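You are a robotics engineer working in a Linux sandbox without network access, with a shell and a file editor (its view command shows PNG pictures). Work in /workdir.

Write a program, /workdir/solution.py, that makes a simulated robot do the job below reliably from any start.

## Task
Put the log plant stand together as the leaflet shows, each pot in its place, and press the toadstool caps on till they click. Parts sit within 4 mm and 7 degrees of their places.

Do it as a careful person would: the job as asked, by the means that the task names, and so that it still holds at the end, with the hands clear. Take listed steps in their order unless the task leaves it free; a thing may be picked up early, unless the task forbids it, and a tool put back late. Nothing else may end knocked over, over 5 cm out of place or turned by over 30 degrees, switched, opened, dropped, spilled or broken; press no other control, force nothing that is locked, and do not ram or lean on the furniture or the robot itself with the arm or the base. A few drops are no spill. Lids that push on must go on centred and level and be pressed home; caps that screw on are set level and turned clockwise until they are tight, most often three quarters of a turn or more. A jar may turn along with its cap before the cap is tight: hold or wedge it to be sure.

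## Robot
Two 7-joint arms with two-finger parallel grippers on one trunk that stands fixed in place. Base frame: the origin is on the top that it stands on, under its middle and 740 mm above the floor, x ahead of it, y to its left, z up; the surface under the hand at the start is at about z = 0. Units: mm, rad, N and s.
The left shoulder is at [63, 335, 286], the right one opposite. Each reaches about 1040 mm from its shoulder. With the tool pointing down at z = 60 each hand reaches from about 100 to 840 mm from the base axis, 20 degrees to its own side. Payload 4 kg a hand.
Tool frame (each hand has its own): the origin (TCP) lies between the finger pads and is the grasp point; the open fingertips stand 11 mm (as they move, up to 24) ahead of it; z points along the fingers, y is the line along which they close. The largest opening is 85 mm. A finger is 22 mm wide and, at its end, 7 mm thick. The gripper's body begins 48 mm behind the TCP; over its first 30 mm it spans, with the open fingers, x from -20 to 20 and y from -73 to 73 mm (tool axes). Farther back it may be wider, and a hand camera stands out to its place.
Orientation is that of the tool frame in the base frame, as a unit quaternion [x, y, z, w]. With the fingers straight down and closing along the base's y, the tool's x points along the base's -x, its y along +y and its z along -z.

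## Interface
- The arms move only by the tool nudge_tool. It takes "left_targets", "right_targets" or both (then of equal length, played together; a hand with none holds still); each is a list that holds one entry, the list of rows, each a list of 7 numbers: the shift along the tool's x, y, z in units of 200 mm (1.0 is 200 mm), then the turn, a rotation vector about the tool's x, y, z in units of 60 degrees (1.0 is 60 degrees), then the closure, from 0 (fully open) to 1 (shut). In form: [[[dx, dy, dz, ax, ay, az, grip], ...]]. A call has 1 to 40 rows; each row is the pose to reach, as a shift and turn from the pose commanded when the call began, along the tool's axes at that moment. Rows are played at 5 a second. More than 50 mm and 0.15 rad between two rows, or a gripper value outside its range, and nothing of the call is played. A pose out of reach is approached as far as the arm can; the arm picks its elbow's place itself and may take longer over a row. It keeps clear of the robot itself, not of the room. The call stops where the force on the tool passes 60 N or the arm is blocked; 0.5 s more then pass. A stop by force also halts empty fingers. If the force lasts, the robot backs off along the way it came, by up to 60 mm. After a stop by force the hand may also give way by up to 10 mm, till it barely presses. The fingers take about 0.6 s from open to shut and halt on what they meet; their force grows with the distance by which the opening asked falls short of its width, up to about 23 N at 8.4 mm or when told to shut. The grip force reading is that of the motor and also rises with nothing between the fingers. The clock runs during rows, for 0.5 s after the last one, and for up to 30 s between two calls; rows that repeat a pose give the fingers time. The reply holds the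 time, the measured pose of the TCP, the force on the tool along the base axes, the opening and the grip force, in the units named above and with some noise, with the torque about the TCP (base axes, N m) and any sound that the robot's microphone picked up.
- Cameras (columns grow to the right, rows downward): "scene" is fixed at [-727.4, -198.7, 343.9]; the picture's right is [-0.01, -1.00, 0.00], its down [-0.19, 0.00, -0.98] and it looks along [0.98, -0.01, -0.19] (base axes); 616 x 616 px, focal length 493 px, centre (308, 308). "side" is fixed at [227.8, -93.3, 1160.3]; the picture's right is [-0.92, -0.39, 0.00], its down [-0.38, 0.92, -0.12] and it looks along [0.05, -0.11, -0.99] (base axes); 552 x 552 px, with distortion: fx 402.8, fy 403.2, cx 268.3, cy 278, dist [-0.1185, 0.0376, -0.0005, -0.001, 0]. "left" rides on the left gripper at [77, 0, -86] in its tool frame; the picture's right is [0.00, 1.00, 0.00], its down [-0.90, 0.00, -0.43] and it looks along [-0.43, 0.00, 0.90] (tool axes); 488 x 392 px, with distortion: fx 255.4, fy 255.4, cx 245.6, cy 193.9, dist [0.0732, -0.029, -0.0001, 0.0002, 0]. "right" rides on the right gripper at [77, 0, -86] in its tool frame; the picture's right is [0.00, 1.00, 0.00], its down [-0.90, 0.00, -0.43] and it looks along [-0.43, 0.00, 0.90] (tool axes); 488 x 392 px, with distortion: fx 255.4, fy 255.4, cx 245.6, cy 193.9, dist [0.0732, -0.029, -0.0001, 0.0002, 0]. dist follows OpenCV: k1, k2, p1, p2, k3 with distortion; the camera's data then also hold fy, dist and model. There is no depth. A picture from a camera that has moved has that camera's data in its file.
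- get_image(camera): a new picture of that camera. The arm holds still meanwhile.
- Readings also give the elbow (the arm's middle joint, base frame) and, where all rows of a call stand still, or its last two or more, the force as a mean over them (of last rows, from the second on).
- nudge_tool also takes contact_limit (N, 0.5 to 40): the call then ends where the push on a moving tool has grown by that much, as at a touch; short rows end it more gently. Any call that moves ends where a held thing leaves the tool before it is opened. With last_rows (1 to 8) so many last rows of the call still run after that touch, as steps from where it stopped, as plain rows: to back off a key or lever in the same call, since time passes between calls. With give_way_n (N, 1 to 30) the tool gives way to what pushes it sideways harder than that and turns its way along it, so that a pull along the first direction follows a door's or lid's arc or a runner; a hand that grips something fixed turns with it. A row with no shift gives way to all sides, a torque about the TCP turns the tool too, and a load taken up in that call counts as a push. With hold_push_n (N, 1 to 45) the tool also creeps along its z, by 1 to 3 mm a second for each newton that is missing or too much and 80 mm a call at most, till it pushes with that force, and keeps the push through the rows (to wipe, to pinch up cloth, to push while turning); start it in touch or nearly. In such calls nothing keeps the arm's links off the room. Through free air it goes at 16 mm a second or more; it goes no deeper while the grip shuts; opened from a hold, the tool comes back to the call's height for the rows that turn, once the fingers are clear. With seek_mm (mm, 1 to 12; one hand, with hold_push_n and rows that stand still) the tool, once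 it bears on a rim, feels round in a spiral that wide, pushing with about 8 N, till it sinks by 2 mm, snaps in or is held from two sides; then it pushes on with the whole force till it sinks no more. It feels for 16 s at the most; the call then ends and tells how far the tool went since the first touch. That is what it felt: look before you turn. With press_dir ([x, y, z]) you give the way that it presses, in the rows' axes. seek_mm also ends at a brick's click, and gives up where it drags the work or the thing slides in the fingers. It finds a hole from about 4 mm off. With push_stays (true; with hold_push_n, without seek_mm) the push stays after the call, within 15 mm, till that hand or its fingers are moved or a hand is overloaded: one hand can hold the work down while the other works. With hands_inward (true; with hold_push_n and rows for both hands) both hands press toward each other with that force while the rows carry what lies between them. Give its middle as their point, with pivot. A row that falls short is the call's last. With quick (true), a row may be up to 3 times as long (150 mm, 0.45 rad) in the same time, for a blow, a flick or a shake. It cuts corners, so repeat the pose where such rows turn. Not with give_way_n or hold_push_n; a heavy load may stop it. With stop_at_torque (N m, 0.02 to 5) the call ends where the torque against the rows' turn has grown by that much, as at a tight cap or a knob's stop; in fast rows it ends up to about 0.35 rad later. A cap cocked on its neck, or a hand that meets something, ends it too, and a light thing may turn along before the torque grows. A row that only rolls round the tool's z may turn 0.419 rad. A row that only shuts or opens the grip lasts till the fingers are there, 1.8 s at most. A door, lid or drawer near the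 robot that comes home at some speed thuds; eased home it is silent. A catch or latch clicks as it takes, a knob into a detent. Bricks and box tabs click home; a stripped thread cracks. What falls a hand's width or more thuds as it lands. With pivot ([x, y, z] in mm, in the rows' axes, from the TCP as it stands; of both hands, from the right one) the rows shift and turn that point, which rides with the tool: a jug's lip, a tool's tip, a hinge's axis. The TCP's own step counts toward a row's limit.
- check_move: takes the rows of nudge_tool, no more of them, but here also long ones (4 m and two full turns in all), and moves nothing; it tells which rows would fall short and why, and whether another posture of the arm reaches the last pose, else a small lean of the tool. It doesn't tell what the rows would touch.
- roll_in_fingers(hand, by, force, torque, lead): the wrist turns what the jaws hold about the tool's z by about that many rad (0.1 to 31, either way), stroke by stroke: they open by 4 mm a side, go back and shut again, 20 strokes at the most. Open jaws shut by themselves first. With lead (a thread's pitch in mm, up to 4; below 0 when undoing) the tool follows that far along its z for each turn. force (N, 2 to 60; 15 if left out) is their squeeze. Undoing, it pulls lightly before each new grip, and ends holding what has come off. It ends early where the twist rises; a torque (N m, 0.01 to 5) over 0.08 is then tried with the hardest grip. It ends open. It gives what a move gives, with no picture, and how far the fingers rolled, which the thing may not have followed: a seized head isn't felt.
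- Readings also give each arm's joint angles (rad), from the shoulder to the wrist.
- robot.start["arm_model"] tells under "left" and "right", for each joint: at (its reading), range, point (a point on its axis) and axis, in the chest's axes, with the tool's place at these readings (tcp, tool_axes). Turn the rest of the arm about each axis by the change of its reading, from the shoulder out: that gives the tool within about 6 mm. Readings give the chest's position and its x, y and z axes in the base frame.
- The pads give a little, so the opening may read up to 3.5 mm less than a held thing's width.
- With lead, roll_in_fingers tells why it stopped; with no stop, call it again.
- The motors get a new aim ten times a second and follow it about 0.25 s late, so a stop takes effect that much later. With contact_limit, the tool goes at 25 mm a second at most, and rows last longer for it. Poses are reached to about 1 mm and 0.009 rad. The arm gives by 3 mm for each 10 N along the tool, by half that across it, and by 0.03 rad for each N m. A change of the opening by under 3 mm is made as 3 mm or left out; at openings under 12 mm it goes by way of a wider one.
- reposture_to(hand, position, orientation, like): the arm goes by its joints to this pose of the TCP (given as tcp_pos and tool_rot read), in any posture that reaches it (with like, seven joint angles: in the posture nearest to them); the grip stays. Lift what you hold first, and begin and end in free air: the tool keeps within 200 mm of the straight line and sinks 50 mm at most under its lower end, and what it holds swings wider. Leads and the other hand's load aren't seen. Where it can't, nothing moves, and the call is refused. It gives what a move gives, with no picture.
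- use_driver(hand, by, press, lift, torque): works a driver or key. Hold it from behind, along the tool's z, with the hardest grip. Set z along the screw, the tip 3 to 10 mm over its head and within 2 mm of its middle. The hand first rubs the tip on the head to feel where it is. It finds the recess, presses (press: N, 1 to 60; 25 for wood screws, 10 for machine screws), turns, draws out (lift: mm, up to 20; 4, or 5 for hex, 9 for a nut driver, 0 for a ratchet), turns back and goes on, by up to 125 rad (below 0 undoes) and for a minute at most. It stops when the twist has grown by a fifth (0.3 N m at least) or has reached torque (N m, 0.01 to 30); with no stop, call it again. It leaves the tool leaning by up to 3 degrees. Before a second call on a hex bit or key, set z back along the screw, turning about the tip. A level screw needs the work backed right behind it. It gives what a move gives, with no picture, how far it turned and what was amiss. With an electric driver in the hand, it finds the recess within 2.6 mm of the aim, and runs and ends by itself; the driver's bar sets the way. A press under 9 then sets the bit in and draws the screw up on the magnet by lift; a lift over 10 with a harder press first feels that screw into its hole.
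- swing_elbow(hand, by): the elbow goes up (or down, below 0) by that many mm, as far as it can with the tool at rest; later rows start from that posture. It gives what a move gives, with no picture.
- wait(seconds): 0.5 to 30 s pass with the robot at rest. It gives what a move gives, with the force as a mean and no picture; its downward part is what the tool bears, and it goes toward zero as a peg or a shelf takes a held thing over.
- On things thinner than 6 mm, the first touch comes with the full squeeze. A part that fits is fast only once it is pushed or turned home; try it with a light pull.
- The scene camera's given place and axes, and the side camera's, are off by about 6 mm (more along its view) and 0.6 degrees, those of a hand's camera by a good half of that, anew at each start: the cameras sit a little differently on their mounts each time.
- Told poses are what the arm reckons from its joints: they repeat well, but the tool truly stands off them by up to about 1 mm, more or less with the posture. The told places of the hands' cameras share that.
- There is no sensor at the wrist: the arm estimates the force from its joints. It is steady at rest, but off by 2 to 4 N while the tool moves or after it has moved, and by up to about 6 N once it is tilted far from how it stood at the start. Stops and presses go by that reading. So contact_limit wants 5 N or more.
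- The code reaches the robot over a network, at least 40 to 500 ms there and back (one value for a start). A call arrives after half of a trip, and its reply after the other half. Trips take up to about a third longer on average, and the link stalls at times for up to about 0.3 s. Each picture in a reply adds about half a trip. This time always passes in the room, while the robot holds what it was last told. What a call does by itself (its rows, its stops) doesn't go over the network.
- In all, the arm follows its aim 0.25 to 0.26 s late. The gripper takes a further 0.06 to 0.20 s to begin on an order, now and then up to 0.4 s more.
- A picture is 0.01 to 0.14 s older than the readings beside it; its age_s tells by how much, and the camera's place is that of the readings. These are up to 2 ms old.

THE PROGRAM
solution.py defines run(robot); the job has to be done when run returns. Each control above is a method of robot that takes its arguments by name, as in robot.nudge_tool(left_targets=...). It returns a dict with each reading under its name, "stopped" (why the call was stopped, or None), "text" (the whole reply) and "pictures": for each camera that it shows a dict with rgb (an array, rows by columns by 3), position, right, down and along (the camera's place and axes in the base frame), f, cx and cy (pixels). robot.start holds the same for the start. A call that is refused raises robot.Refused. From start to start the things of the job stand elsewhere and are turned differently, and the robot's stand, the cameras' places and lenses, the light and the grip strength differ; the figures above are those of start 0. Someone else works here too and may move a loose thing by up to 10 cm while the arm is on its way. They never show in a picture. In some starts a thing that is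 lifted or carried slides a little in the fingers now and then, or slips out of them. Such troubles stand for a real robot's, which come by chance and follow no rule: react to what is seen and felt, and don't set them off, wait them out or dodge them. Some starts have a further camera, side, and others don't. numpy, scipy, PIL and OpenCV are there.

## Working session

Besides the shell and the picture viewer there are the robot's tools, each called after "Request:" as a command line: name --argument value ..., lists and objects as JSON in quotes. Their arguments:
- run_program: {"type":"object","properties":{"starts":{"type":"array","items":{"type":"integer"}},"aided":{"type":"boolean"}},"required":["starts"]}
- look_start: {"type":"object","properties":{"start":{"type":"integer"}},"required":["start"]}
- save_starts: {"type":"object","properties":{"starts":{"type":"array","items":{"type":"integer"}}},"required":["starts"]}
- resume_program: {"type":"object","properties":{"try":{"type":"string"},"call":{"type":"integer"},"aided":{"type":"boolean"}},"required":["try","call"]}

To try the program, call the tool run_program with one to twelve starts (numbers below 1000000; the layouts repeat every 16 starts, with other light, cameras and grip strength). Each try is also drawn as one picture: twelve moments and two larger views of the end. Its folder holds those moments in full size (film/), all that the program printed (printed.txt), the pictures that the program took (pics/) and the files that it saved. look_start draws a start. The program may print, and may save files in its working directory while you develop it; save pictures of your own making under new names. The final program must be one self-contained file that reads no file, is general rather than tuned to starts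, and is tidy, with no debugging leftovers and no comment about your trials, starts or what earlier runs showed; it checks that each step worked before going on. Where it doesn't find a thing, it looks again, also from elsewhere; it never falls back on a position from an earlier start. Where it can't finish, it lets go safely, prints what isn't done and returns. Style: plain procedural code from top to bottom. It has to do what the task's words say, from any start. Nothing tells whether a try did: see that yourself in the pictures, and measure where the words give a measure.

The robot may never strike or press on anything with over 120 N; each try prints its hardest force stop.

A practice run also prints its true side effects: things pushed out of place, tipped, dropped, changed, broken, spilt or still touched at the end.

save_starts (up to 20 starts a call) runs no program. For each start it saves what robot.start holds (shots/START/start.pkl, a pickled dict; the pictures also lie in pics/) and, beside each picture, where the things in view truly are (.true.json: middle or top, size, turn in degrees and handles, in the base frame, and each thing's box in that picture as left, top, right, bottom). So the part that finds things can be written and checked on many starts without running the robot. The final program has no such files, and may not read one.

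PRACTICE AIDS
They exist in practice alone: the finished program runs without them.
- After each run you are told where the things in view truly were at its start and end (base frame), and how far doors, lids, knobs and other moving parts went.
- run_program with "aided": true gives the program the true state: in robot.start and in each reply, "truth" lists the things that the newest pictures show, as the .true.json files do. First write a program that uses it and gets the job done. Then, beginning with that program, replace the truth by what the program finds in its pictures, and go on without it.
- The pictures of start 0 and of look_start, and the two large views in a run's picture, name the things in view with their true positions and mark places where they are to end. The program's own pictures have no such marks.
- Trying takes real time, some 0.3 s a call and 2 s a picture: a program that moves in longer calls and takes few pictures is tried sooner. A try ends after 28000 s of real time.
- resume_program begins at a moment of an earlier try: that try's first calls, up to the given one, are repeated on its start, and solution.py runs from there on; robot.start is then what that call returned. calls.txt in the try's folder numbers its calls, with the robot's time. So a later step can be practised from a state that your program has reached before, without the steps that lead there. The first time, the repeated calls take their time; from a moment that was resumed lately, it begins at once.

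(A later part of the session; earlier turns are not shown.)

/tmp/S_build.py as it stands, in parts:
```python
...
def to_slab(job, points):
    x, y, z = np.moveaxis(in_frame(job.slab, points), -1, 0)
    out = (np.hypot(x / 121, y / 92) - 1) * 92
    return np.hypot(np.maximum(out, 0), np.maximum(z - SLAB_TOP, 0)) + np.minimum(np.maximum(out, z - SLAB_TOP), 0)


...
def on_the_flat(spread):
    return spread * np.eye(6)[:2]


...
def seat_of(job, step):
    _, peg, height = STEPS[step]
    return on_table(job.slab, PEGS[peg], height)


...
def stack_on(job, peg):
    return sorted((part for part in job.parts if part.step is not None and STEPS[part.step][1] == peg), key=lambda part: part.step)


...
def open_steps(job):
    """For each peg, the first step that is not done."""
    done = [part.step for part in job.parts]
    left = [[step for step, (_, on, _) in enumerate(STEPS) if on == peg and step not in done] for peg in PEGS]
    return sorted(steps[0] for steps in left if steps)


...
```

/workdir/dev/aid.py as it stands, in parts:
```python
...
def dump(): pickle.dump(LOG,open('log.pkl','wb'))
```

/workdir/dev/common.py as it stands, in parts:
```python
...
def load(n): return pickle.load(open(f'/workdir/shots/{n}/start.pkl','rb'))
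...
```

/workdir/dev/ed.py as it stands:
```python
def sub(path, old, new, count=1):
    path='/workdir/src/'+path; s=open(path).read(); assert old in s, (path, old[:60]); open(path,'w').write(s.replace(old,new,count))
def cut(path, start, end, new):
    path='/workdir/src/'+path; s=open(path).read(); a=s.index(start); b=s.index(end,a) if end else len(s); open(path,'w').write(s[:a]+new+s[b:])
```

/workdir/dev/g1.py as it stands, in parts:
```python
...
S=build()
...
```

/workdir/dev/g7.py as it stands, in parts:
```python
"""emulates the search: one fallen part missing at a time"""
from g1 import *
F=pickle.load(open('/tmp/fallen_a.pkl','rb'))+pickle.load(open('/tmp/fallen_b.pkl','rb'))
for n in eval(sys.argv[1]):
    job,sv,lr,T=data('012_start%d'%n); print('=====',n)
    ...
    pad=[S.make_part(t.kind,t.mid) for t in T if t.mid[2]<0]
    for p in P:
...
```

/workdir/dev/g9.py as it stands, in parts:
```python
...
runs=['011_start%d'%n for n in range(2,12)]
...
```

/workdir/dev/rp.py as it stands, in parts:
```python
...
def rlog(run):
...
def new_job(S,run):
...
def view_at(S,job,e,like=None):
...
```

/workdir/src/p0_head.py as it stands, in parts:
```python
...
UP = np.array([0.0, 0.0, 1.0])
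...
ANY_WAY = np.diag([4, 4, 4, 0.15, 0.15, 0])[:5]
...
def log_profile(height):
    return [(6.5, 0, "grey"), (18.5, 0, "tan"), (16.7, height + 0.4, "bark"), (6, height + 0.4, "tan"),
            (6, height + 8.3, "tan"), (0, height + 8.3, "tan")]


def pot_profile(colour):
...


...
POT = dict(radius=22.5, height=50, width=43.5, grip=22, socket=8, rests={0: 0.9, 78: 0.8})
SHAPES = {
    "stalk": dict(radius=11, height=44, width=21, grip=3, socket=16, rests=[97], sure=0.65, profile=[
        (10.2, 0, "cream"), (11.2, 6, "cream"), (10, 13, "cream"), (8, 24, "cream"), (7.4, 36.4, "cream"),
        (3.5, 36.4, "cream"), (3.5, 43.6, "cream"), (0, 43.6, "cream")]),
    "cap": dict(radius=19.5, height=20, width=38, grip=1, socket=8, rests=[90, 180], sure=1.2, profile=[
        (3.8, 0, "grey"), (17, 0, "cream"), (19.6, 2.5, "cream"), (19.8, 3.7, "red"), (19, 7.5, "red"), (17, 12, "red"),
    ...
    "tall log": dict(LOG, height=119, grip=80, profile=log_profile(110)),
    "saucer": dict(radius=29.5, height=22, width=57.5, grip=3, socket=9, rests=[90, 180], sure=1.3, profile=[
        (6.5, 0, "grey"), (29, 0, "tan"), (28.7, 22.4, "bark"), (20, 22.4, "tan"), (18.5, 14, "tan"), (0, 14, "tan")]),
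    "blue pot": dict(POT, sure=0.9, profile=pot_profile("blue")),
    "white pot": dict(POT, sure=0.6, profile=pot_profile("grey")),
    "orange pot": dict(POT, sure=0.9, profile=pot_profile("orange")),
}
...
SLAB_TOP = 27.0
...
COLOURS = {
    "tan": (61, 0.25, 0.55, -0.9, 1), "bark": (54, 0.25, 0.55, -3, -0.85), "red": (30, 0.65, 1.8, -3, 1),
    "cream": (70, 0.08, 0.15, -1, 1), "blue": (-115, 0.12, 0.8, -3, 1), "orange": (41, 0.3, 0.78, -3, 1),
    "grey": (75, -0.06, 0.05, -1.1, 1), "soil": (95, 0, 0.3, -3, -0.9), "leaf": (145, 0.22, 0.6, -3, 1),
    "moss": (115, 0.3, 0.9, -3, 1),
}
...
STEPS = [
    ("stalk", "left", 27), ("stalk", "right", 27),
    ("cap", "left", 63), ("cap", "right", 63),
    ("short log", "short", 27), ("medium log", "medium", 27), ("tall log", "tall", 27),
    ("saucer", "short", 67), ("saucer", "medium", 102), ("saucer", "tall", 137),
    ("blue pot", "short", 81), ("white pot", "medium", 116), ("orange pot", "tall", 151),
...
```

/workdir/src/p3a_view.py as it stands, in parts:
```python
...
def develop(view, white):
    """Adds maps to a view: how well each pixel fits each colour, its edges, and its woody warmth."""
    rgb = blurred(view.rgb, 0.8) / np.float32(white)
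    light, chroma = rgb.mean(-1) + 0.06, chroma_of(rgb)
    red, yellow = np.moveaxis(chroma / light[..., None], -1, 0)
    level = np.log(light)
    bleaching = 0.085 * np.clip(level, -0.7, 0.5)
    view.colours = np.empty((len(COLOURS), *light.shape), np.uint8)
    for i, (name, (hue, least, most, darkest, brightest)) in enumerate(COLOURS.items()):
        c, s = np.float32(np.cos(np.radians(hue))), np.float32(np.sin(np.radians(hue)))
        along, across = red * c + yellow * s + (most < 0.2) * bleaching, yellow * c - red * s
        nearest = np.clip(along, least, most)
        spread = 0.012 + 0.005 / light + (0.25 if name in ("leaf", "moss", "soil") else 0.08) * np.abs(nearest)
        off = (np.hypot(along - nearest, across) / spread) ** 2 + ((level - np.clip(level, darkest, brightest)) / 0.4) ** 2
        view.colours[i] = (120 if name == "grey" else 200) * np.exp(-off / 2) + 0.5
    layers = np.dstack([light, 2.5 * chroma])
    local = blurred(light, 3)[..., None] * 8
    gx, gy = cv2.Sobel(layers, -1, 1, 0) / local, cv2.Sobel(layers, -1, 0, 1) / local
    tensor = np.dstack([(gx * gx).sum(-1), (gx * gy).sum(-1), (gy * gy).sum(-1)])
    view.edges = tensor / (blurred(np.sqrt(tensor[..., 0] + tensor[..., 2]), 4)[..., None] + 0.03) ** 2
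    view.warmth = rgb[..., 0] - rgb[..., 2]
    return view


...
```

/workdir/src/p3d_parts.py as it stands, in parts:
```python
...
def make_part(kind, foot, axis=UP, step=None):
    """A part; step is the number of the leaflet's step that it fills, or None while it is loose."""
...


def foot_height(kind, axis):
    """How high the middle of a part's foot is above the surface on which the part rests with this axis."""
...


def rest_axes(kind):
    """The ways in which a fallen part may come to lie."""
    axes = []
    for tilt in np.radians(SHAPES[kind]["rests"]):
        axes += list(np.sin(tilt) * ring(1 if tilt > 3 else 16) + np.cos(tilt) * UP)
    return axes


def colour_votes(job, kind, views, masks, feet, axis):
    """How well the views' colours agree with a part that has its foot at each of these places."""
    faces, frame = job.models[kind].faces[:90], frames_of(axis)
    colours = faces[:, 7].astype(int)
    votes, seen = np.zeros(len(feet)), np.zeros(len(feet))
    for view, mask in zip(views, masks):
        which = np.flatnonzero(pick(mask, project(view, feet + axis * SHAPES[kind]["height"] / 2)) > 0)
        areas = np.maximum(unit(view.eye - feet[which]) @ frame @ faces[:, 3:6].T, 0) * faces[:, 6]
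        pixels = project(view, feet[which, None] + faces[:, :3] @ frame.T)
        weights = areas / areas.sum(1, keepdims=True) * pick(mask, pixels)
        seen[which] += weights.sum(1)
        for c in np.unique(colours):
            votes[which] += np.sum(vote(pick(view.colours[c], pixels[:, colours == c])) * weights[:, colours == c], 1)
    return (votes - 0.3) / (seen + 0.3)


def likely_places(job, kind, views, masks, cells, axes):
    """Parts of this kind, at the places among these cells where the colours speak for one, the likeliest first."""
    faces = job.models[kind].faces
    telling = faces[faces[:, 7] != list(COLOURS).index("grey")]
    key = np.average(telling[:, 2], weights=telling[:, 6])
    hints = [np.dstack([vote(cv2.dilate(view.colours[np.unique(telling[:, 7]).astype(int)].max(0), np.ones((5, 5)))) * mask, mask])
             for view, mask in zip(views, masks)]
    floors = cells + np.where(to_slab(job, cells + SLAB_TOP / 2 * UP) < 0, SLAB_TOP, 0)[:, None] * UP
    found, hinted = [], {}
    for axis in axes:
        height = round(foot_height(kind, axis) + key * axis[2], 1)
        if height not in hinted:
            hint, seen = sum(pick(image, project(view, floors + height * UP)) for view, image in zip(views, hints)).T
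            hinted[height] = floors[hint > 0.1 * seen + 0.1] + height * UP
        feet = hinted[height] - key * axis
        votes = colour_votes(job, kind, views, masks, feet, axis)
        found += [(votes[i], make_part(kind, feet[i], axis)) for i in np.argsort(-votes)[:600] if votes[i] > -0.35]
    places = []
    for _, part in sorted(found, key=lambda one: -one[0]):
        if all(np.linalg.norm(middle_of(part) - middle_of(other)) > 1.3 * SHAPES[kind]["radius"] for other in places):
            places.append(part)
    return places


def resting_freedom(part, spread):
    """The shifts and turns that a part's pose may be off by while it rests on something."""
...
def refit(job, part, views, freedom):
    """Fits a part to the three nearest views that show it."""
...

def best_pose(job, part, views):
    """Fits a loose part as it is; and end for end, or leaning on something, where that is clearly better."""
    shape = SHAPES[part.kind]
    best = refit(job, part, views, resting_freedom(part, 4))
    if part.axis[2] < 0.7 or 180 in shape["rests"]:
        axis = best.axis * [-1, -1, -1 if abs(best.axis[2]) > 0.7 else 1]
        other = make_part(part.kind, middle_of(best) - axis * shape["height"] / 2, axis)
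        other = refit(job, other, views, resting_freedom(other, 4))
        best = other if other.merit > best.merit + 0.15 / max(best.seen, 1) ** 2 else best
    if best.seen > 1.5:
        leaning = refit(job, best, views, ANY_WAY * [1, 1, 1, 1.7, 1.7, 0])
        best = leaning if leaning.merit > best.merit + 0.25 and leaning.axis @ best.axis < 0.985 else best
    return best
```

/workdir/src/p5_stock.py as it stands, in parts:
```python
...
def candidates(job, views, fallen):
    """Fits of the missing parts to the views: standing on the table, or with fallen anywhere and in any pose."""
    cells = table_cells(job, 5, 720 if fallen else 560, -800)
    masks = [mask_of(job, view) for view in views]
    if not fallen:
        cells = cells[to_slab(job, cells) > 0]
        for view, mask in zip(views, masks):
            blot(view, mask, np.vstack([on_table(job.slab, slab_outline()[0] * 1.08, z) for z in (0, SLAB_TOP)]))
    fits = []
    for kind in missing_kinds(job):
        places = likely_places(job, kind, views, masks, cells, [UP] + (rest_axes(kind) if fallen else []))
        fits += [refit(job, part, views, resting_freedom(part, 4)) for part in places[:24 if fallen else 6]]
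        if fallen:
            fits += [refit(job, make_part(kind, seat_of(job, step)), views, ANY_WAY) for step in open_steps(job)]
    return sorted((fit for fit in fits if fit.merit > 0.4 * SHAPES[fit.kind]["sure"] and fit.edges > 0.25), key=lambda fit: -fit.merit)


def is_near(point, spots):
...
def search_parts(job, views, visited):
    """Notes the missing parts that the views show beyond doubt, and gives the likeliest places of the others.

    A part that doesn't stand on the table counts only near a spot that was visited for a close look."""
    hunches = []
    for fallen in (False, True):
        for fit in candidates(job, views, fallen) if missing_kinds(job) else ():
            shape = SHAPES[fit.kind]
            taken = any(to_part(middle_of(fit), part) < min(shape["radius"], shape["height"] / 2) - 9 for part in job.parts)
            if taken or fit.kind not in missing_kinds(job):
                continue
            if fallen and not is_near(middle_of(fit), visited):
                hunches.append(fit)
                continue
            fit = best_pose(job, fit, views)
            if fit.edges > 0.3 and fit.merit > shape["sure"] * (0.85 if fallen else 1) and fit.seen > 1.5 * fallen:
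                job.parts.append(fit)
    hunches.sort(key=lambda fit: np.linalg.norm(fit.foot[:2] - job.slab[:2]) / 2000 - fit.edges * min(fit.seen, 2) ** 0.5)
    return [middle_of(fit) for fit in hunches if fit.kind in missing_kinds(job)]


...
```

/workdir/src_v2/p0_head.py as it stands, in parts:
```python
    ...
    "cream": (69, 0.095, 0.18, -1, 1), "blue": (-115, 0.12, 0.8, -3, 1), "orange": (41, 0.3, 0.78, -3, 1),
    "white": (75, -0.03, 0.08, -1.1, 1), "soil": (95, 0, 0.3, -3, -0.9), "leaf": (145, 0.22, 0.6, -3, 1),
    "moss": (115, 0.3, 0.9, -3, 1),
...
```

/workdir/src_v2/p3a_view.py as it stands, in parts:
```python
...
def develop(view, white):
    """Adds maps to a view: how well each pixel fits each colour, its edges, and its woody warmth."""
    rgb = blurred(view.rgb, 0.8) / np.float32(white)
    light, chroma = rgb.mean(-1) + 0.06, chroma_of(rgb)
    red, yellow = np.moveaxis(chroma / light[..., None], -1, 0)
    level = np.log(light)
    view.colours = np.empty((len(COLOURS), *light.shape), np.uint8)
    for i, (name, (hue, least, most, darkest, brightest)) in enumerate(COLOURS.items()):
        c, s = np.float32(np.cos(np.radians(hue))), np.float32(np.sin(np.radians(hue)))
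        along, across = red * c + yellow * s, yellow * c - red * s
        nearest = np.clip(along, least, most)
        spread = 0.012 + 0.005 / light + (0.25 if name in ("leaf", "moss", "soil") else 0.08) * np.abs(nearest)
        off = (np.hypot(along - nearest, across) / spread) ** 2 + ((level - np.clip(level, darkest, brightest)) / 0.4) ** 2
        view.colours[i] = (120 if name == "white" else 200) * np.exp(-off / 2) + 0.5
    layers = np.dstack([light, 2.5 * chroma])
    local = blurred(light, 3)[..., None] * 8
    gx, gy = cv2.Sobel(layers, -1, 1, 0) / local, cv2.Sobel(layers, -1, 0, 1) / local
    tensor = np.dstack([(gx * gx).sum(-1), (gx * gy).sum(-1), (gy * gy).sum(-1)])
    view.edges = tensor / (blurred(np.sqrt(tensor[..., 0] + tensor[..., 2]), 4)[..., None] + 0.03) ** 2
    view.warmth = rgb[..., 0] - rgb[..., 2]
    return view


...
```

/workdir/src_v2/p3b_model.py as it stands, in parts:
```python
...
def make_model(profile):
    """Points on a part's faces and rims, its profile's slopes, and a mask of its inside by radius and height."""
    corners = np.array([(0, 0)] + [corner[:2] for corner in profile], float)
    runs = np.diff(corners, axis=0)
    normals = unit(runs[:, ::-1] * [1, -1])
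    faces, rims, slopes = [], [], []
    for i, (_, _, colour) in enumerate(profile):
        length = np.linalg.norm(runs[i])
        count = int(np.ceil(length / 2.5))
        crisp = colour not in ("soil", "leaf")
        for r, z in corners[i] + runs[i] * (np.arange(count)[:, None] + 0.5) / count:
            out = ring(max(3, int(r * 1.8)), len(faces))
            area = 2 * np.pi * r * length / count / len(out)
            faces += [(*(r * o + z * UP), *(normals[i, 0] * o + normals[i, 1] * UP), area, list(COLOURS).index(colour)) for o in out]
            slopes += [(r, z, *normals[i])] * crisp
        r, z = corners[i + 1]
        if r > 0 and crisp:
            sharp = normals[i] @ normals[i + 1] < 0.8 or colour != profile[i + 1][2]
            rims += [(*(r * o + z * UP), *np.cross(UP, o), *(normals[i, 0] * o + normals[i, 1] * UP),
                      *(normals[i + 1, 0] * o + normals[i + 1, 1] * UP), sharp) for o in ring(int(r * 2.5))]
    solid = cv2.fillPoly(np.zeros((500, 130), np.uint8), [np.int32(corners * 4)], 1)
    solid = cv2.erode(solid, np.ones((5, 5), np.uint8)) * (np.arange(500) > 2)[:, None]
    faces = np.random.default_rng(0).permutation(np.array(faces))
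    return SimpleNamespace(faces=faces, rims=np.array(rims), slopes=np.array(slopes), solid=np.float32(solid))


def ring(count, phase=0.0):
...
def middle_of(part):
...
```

```bash
cd /workdir/dev; python - <<'EOF'
from ed import *
sub('p0_head.py','rests=[97], sure=0.65','rests={0: 0.65, 97: 0.7}')
sub('p0_head.py','rests=[90, 180], sure=1.2','rests={0: 1.2, 90: 1.2, 180: 1}')
sub('p0_head.py','rests=[90, 180], sure=1.3','rests={0: 1.3, 90: 1.3, 180: 1.8}')
sub('p0_head.py','dict(POT, sure=0.9, profile=pot_profile("blue"))','dict(POT, profile=pot_profile("blue"))')
sub('p0_head.py','dict(POT, sure=0.6, profile=pot_profile("grey"))','dict(POT, rests={0: 0.6, 78: 0.55}, profile=pot_profile("white"))')
sub('p0_head.py','dict(POT, sure=0.9, profile=pot_profile("orange"))','dict(POT, profile=pot_profile("orange"))')
sub('p0_head.py',', 0, "grey")',', 0, "hole")',3)
sub('p0_head.py','    "grey": (75,','    "white": (75,')
sub('p0_head.py','''    "moss": (115, 0.3, 0.9, -3, 1),''','''    "moss": (115, 0.3, 0.9, -3, 1), "hole": (70, -0.06, 0.2, -3, -0.35),''')
sub('p3a_view.py','name == "grey"','name == "white"')
sub('p3d_parts.py','''    telling = faces[faces[:, 7] != list(COLOURS).index("grey")]''','''    telling = faces[~np.isin(faces[:, 7], [list(COLOURS).index(name) for name in ("white", "hole")])]''')
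sub('p3b_model.py','''            faces += [(*(r * o + z * UP), *(normals[i, 0] * o + normals[i, 1] * UP), area, list(COLOURS).index(colour)) for o in out]
''','''            patches = [(*(r * o + z * UP), *(normals[i, 0] * o + normals[i, 1] * UP), area, list(COLOURS).index(colour)) for o in out]
            faces += patches * (6 if colour == "hole" and r < 0.7 * runs[i, 0] else 1)
''')
cut('p3d_parts.py','def rest_axes(','def colour_votes(','''def rest_axes(kind, yaw=0.0):
    """The ways in which a part may come to rest."""
    tilts = np.radians(list(SHAPES[kind]["rests"]))
    return np.vstack([np.sin(tilt) * ring(16 if np.sin(tilt) > 0.1 else 1, yaw) + np.cos(tilt) * UP for tilt in tilts])


def sureness(fit):
    """A fit's merit as a share of what puts it beyond doubt."""
    rests = SHAPES[fit.kind]["rests"]
    return fit.merit / rests[min(rests, key=lambda tilt: abs(np.cos(np.radians(tilt)) - fit.axis[2]))]


def floor_at(job, points):
    """The points on the table, or on the slab, that lie under these."""
    under = points * [1, 1, 0]
    return under + SLAB_TOP * (to_slab(job, under + UP) < 0)[..., None] * UP


''')
sub('p3d_parts.py','''    floors = cells + np.where(to_slab(job, cells + SLAB_TOP / 2 * UP) < 0, SLAB_TOP, 0)[:, None] * UP
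''','''    floors = floor_at(job, cells)
''')
cut('p3d_parts.py','def best_pose(',None,'''def best_pose(job, part, views):
    """Fits a loose part as it is, and takes another way of resting, or leaning, where that is clearly better."""
    first = best = refit(job, part, views, resting_freedom(part, 4))
    height, floor = SHAPES[part.kind]["height"], floor_at(job, middle_of(first))
    for axis in rest_axes(part.kind, np.arctan2(first.axis[1], first.axis[0])):
        if first.edges < 0.55 or abs(axis @ first.axis) > 0.9:
            other = make_part(part.kind, floor + foot_height(part.kind, axis) * UP - axis * [1, 1, 0] * height / 2, axis)
            other = refit(job, other, views, resting_freedom(other, 7))
            best = other if other.merit > max(best.merit, first.merit + 0.1) else best
    if best.seen > 1.5:
        leaning = refit(job, best, views, ANY_WAY * [1, 1, 1, 2, 2, 0])
        best = leaning if leaning.merit > best.merit + 0.2 and leaning.axis @ best.axis < 0.985 else best
    return best
''')
sub('p5_stock.py','720 if fallen else 560, -800)','720 if fallen else 540, -780)')
sub('p5_stock.py','[UP] + (rest_axes(kind) if fallen else []))','rest_axes(kind) if fallen else [UP])')
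sub('p5_stock.py','fit.merit > 0.4 * SHAPES[fit.kind]["sure"] and fit.edges > 0.25','sureness(fit) > 0.4 and fit.edges > 0.25')
sub('p5_stock.py','''            if fallen and not is_near(middle_of(fit), visited):
                hunches.append(fit)
                continue
            fit = best_pose(job, fit, views)
            if fit.edges > 0.3 and fit.merit > shape["sure"] * (0.85 if fallen else 1) and fit.seen > 1.5 * fallen:
                job.parts.append(fit)
''','''            close = is_near(middle_of(fit), visited)
            fit = best_pose(job, fit, views) if close or not fallen else fit
            if sureness(fit) > 1 and fit.edges > 0.3 and (fit.seen > 1.5 and close or fit.axis[2] == 1 and not fallen):
                job.parts.append(fit)
            elif not close:
                hunches.append(fit)
''')
EOF
(python g9.py 0 > /tmp/a.txt &  python g9.py 1 > /tmp/b.txt; wait); cat /tmp/a.txt /tmp/b.txt | awk '/saucer/{m=substr($6,2); f=substr($11,2); d=m-f; if(d<0.15||/CHANGED/)print; n++; s+=d; next} /CHANGED/{print} END{print n,s/n}'
(python g7.py "range(12,17)" > /tmp/a.txt &  python g7.py "range(17,22)" > /tmp/b.txt; wait); cat /tmp/a.txt /tmp/b.txt
```

```text
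102 saucer z25 e1.12 c0.75 m1.88 s1.0 flip e1.19 c0.57 m1.76 
92 saucer z23 e1.12 c0.80 m1.93 s1.0 flip e1.16 c0.62 m1.79 
99 saucer z58 e1.05 c0.82 m1.87 s1.0 flip e1.16 c0.61 m1.78 
100 saucer z23 e0.94 c0.71 m1.66 s1.0 flip e1.00 c0.51 m1.51 
142 saucer z57 e1.12 c0.81 m1.93 s1.0 flip e1.27 c0.57 m1.83 
143 saucer z25 e1.08 c0.80 m1.88 s1.0 flip e1.18 c0.57 m1.75 
158 saucer z58 e1.02 c0.87 m1.90 s1.0 flip e1.11 c0.65 m1.76 
159 saucer z23 e0.92 c0.80 m1.72 s1.0 flip e1.04 c0.59 m1.63 
202 short log z38 e0.19 c-0.97 m-0.77 s0.7  CHANGED 0.00
239 saucer z58 e1.11 c0.83 m1.94 s1.0 flip e1.18 c0.61 m1.79 
240 saucer z25 e1.03 c0.76 m1.79 s1.0 flip e1.14 c0.58 m1.72 
132 saucer z58 e1.10 c0.56 m1.66 s1.0 flip e1.15 c0.43 m1.58 
133 saucer z23 e1.03 c0.50 m1.53 s1.0 flip e1.06 c0.36 m1.43 
147 saucer z58 e1.00 c0.80 m1.80 s1.0 flip e1.12 c0.53 m1.66 
148 saucer z23 e0.93 c0.76 m1.69 s1.0 flip e1.09 c0.49 m1.58 
88 saucer z25 e0.92 c0.30 m1.21 s1.0 flip e1.01 c0.13 m1.13 
95 saucer z58 e0.02 c-1.00 m-0.98 s1.0 flip e0.00 c-0.83 m-0.83 CHANGED -0.74
108 saucer z23 e0.94 c0.72 m1.66 s1.0 flip e1.04 c0.48 m1.52 
47 cap z56 e0.18 c-1.00 m-0.82 s1.0  CHANGED 1.87
252 saucer z57 e1.07 c0.86 m1.93 s1.0 flip e1.17 c0.63 m1.80 
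261 saucer z22 e1.04 c0.64 m1.68 s1.0 flip e1.17 c0.37 m1.55 
320 saucer z22 e1.04 c0.48 m1.52 s1.0 flip e1.04 c0.37 m1.41 
98 0.221327
===== 12
tall log   [  50. -122.   16.] cpu 4 rank [0] of 3 axis 1.00 OK  tall log   mid [  50. -122.   17.] tilt  91 e1.34 c0.53 m1.87 s3.0 | tall log d1 tilt 90
saucer     [ 723. -405.   11.] cpu 7 rank [0] of 3 axis 1.00 OK  saucer     mid [ 723. -405.   11.] tilt 180 e1.34 c0.90 m2.24 s3.0 | saucer d1 tilt 180
short log  [190.  47.  17.] cpu 3 rank [0] of 1 axis 1.00 OK  short log  mid [190.  47.  16.] tilt  91 e0.89 c0.45 m1.33 s3.0 | short log d1 tilt 92
stalk      [ 487. -251.   10.] cpu 2 rank [0] of 3 axis 1.00 OK  stalk      mid [ 488. -251.    9.] tilt 100 e0.83 c0.79 m1.61 s3.0 | stalk d1 tilt 96
cap        [ 51. -35.  12.] cpu 1 rank [] of 0 axis 0.85 BAD cap        mid [ 53. -37.  10.] tilt 180 e0.70 c0.70 m1.40 s2.6 | cap d4 tilt 148
===== 13
tall log   [ 63. 127.  17.] cpu 3 rank [0] of 2 axis 1.00 OK  tall log   mid [ 63. 128.  16.] tilt  90 e1.22 c0.47 m1.69 s3.0 | tall log d2 tilt 91
saucer     [ 218. -404.   28.] cpu 4 rank [0] of 2 axis 1.00 OK  saucer     mid [ 218. -404.   28.] tilt  89 e1.18 c0.49 m1.67 s3.0 | saucer d0 tilt 90
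saucer     [ 782. -245.   11.] cpu 4 rank [0] of 3 NOT FOUND
stalk      [ 125. -285.   10.] cpu 2 rank [0] of 3 axis 1.00 OK  stalk      mid [ 124. -285.    9.] tilt  96 e0.53 c0.62 m1.15 s3.0 | stalk d2 tilt 96
cap        [ 95. 183.  10.] cpu 1 rank [0] of 1 axis 1.00 OK  cap        mid [ 95. 183.  10.] tilt 180 e0.75 c0.59 m1.34 s2.8 | cap d1 tilt 180
===== 14
stalk      [397. -71.  10.] cpu 2 rank [0] of 7 axis 1.00 OK  stalk      mid [397. -71.  11.] tilt  98 e0.81 c0.69 m1.50 s3.0 | stalk d1 tilt 96
cap        [329.   9.  10.] cpu 1 rank [0] of 1 axis 1.00 OK  cap        mid [329.   9.  10.] tilt 180 e1.05 c0.77 m1.82 s3.0 | cap d1 tilt 180
cap        [  71. -214.   10.] cpu 1 rank [0] of 2 axis 1.00 OK  cap        mid [  71. -214.   10.] tilt 180 e0.96 c0.74 m1.70 s3.0 | cap d1 tilt 180
===== 15
tall log   [256. -32.  17.] cpu 4 rank [0] of 3 axis 1.00 OK  tall log   mid [256. -31.  17.] tilt  94 e1.57 c0.50 m2.07 s3.0 | tall log d0 tilt 91
white pot  [ 161. -446.   21.] cpu 4 rank [] of 0 axis 1.00 OK  white pot  mid [ 161. -446.   22.] tilt  78 e0.65 c0.25 m0.89 s3.0 | white pot d1 tilt 78
stalk      [  -9. -138.   10.] cpu 2 rank [0] of 2 axis 1.00 OK  stalk      mid [  -9. -138.    9.] tilt  98 e0.64 c0.73 m1.37 s3.0 | stalk d1 tilt 96
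stalk      [83. 68. 10.] cpu 2 rank [0] of 4 axis 1.00 OK  stalk      mid [83. 68.  8.] tilt  94 e0.59 c0.80 m1.39 s3.0 | stalk d2 tilt 96
cap        [ 249. -108.   10.] cpu 1 rank [0] of 1 axis 1.00 OK  cap        mid [ 249. -108.   10.] tilt 180 e0.98 c0.75 m1.72 s3.0 | cap d1 tilt 180
===== 16
tall log   [435. -56.  17.] cpu 5 rank [0] of 3 axis 1.00 OK  tall log   mid [434. -56.  17.] tilt  90 e1.40 c0.56 m1.96 s3.0 | tall log d2 tilt 90
saucer     [ 306. -481.   24.] cpu 1 AT ONCE BAD saucer     mid [ 308. -481.   11.] tilt   0 e0.73 c0.74 m1.47 s0.7 | saucer d12 tilt 152
short log  [ 61. 194.  18.] cpu 5 rank [0] of 3 axis 1.00 OK  short log  mid [ 61. 194.  18.] tilt  91 e1.10 c0.61 m1.71 s2.8 | short log d2 tilt 92
stalk      [507. -67.  10.] cpu 1 rank [0] of 3 axis 1.00 OK  stalk      mid [507. -67.   9.] tilt  97 e0.73 c0.83 m1.56 s2.9 | stalk d2 tilt 96
cap        [179. 168.  10.] cpu 1 rank [0] of 1 axis 1.00 OK  cap        mid [179. 168.  10.] tilt 180 e1.00 c0.76 m1.76 s3.0 | cap d2 tilt 180
===== 17
tall log   [115. -71.  17.] cpu 5 rank [0] of 5 axis 1.00 OK  tall log   mid [115. -71.  18.] tilt  91 e1.61 c0.57 m2.18 s3.0 | tall log d1 tilt 90
white pot  [ 143. -408.   21.] cpu 5 rank [0] of 1 axis 1.00 OK  white pot  mid [ 144. -408.   22.] tilt  77 e0.56 c0.17 m0.73 s3.0 | white pot d1 tilt 78
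stalk      [243. -96.  10.] cpu 2 rank [0] of 2 axis 1.00 OK  stalk      mid [243. -95.   9.] tilt  97 e0.64 c0.75 m1.40 s3.0 | stalk d1 tilt 96
cap        [132.  64.  10.] cpu 1 rank [0] of 2 axis 1.00 OK  cap        mid [132.  64.  10.] tilt 180 e0.87 c0.62 m1.49 s3.0 | cap d2 tilt 180
===== 18
tall log   [219. 215.  17.] cpu 4 rank [0] of 4 axis 1.00 OK  tall log   mid [219. 215.  18.] tilt  91 e1.49 c0.68 m2.17 s3.0 | tall log d1 tilt 90
saucer     [ 367. -401.   29.] cpu 4 rank [0] of 3 axis 1.00 OK  saucer     mid [ 367. -401.   29.] tilt  85 e1.22 c0.68 m1.90 s3.0 | saucer d0 tilt 85
stalk      [174. -87.  10.] cpu 4 rank [0] of 7 axis 1.00 OK  stalk      mid [173. -87.   9.] tilt  97 e0.65 c0.69 m1.34 s3.0 | stalk d1 tilt 96
cap        [  80. -260.   10.] cpu 1 rank [0] of 1 axis 1.00 OK  cap        mid [  80. -260.   10.] tilt 180 e0.85 c0.46 m1.30 s2.9 | cap d1 tilt 180
===== 19
medium log [-118.  114.   18.] cpu 3 rank [0] of 2 axis 1.00 OK  medium log mid [-118.  114.   18.] tilt  90 e1.41 c0.58 m1.99 s3.0 | medium log d1 tilt 91
stalk      [ 513. -267.   10.] cpu 1 rank [0] of 3 axis 1.00 OK  stalk      mid [ 513. -266.    8.] tilt  98 e0.74 c0.42 m1.17 s3.0 | stalk d2 tilt 96
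cap        [ 39. -54.  10.] cpu 1 rank [0] of 1 axis 1.00 OK  cap        mid [ 39. -54.  10.] tilt 180 e0.94 c0.36 m1.30 s2.8 | cap d1 tilt 180
===== 20
tall log   [ 131. -119.   17.] cpu 3 rank [0] of 4 axis 1.00 OK  tall log   mid [ 131. -119.   18.] tilt  91 e1.52 c0.55 m2.07 s3.0 | tall log d1 tilt 90
saucer     [ 577. -267.   28.] cpu 4 rank [0] of 2 axis -1.00 OK  saucer     mid [ 577. -267.   29.] tilt  94 e1.12 c0.44 m1.57 s3.0 | saucer d1 tilt 85
saucer     [ 560. -153.   28.] cpu 4 rank [0] of 2 axis 1.00 OK  saucer     mid [ 560. -153.   29.] tilt  90 e1.07 c0.56 m1.63 s3.0 | saucer d1 tilt 90
stalk      [295.  33.   9.] cpu 1 rank [0] of 3 axis 1.00 OK  stalk      mid [295.  33.   9.] tilt  99 e0.69 c0.68 m1.37 s3.0 | stalk d2 tilt 96
cap        [47. 89. 20.] cpu 1 rank [0] of 1 axis 1.00 OK  cap        mid [47. 89. 18.] tilt  86 e1.21 c0.51 m1.73 s3.0 | cap d2 tilt 84
===== 21
tall log   [114.  27.  17.] cpu 5 rank [0] of 5 axis 1.00 OK  tall log   mid [114.  27.  18.] tilt  91 e1.50 c0.53 m2.04 s3.0 | tall log d1 tilt 90
saucer     [ 189. -329.   11.] cpu 5 rank [0] of 3 axis 1.00 OK  saucer     mid [ 189. -329.   11.] tilt 180 e1.37 c0.82 m2.19 s2.4 | saucer d1 tilt 180
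saucer     [ 296. -480.   28.] cpu 4 rank [0] of 2 axis 1.00 OK  saucer     mid [ 296. -481.   27.] tilt  94 e1.11 c0.38 m1.49 s3.0 | saucer d2 tilt 85
stalk      [ 131. -326.    9.] cpu 3 rank [0] of 5 axis 1.00 OK  stalk      mid [ 131. -326.    9.] tilt  96 e0.53 c0.28 m0.80 s2.9 | stalk d0 tilt 97
```

```bash
cd /workdir/dev; python - <<'EOF'
from ed import *
sub('p0_head.py','rests={0: 1.3, 90: 1.3, 180: 1.8}','rests={0: 1.5, 90: 1.3, 180: 1.8}')
sub('p3d_parts.py','floors[hint > 0.1 * seen + 0.1]','floors[hint > 0.4 - 0.3 * seen]')
EOF
cat > g10.py <<'EOF'
"""seated fits: present vs absent"""
from g1 import *
import collections
runs=['011_start%d'%n for n in range(2,12)]
R=collections.defaultdict(list)
for run in runs[int(sys.argv[1])::2]:
    L=rlog(run); job=new_job(S,run)
    for i,e in enumerate(L):
        if e['tag'] not in('seat','press','look_round') or i<20: continue
        st=pickle.loads(e['state'])
        if any(a['held'] is not None for a in st['arms'].values()): continue
        v=view_at(S,job,e)
        if np.linalg.norm(v.eye[:2]-job.slab[:2])>330: continue
        sl=[t for t in e['truth'] if 'slab' in t['name']]
        if not sl or np.linalg.norm(sl[0]['centre'][:2]-job.slab[:2])>3: continue
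        tops=[S.stack_on(job,peg)[-1] for peg in S.PEGS if S.stack_on(job,peg)]
        if e['tag']!='look_round': tops=sorted(tops,key=lambda p:np.linalg.norm((p.foot-job.arms[e['cam']].position)[:2]))[:1]
        for p in tops:
            f=S.refit(job,p,[v],S.on_the_flat(1))
            if f.seen>0.4: R[p.kind,1].append((f.edges,f.colours,f.seen,i,int(run[9:])))
        for step in S.open_steps(job):
            p=S.make_part(S.STEPS[step][0],S.seat_of(job,step)); f=S.refit(job,p,[v],S.on_the_flat(1))
            if f.seen>0.4: R[p.kind,0].append((f.edges,f.colours,f.seen,i,int(run[9:])))
pickle.dump(dict(R),open('/tmp/seated%s.pkl'%sys.argv[1],'wb'))
EOF
(python g10.py 0 &  python g10.py 1; wait); python - <<'EOF'
import pickle,numpy as np
np.set_printoptions(precision=2,suppress=True,linewidth=200)
A=[pickle.load(open('/tmp/seated%d.pkl'%i,'rb')) for i in (0,1)]
for k in sorted(set(A[0])|set(A[1])):
    r=np.array(A[0].get(k,[])+A[1].get(k,[])); q=[0,5,50] if k[1] else [100,95,50]
    print('%-18s'%str(k),len(r),'edges',np.percentile(r[:,0],q),'colours',np.percentile(r[:,1],q),'merit',np.percentile(r[:,0]+r[:,1],q))
EOF
```

```text
('blue pot', 0)    45 edges [0.6  0.53 0.06] colours [-0.95 -0.97 -0.98] merit [-0.35 -0.46 -0.92]
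('blue pot', 1)    85 edges [0.66 0.73 0.89] colours [-0.08 -0.02  0.07] merit [0.6  0.76 0.95]
('cap', 0)         114 edges [ 0.26  0.18 -0.02] colours [-0.95 -1.   -1.  ] merit [-0.74 -0.82 -1.02]
('cap', 1)         452 edges [0.95 1.02 1.25] colours [0.4  0.5  0.62] merit [1.57 1.65 1.87]
('medium log', 0)  247 edges [ 0.16  0.12 -0.05] colours [ 0.98  0.57 -0.16] merit [ 1.14  0.56 -0.25]
('medium log', 1)  19 edges [0.89 0.89 1.11] colours [0.55 0.59 0.9 ] merit [1.75 1.75 1.95]
('orange pot', 0)  81 edges [0.6  0.46 0.02] colours [-0.83 -0.93 -0.96] merit [-0.35 -0.5  -0.94]
('orange pot', 1)  40 edges [0.65 0.7  0.86] colours [0.29 0.3  0.39] merit [0.93 1.01 1.24]
('saucer', 0)      114 edges [0.29 0.21 0.01] colours [0.94 0.82 0.11] merit [1.18 0.97 0.07]
('saucer', 1)      159 edges [0.76 0.79 0.97] colours [0.78 0.81 0.86] merit [1.63 1.65 1.85]
('short log', 0)   252 edges [0.22 0.15 0.03] colours [0.98 0.82 0.25] merit [1.2  0.82 0.3 ]
('short log', 1)   19 edges [0.71 0.71 0.91] colours [0.54 0.55 0.9 ] merit [1.46 1.53 1.7 ]
('stalk', 0)       50 edges [ 0.06  0.01 -0.07] colours [-0.77 -0.93 -0.99] merit [-0.79 -0.96 -1.03]
('stalk', 1)       86 edges [0.28 0.38 0.54] colours [-0.93 -0.5  -0.12] merit [-0.4  -0.12  0.44]
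('tall log', 0)    241 edges [ 0.17  0.12 -0.04] colours [ 0.97  0.24 -0.66] merit [ 1.07  0.28 -0.71]
('tall log', 1)    22 edges [1.   1.13 1.28] colours [0.55 0.66 0.83] merit [1.84 1.95 2.08]
('white pot', 0)   89 edges [0.54 0.45 0.12] colours [-0.84 -0.87 -0.93] merit [-0.38 -0.53 -0.83]
('white pot', 1)   36 edges [0.64 0.7  0.86] colours [-0.1  -0.07  0.06] merit [0.56 0.69 0.89]
```

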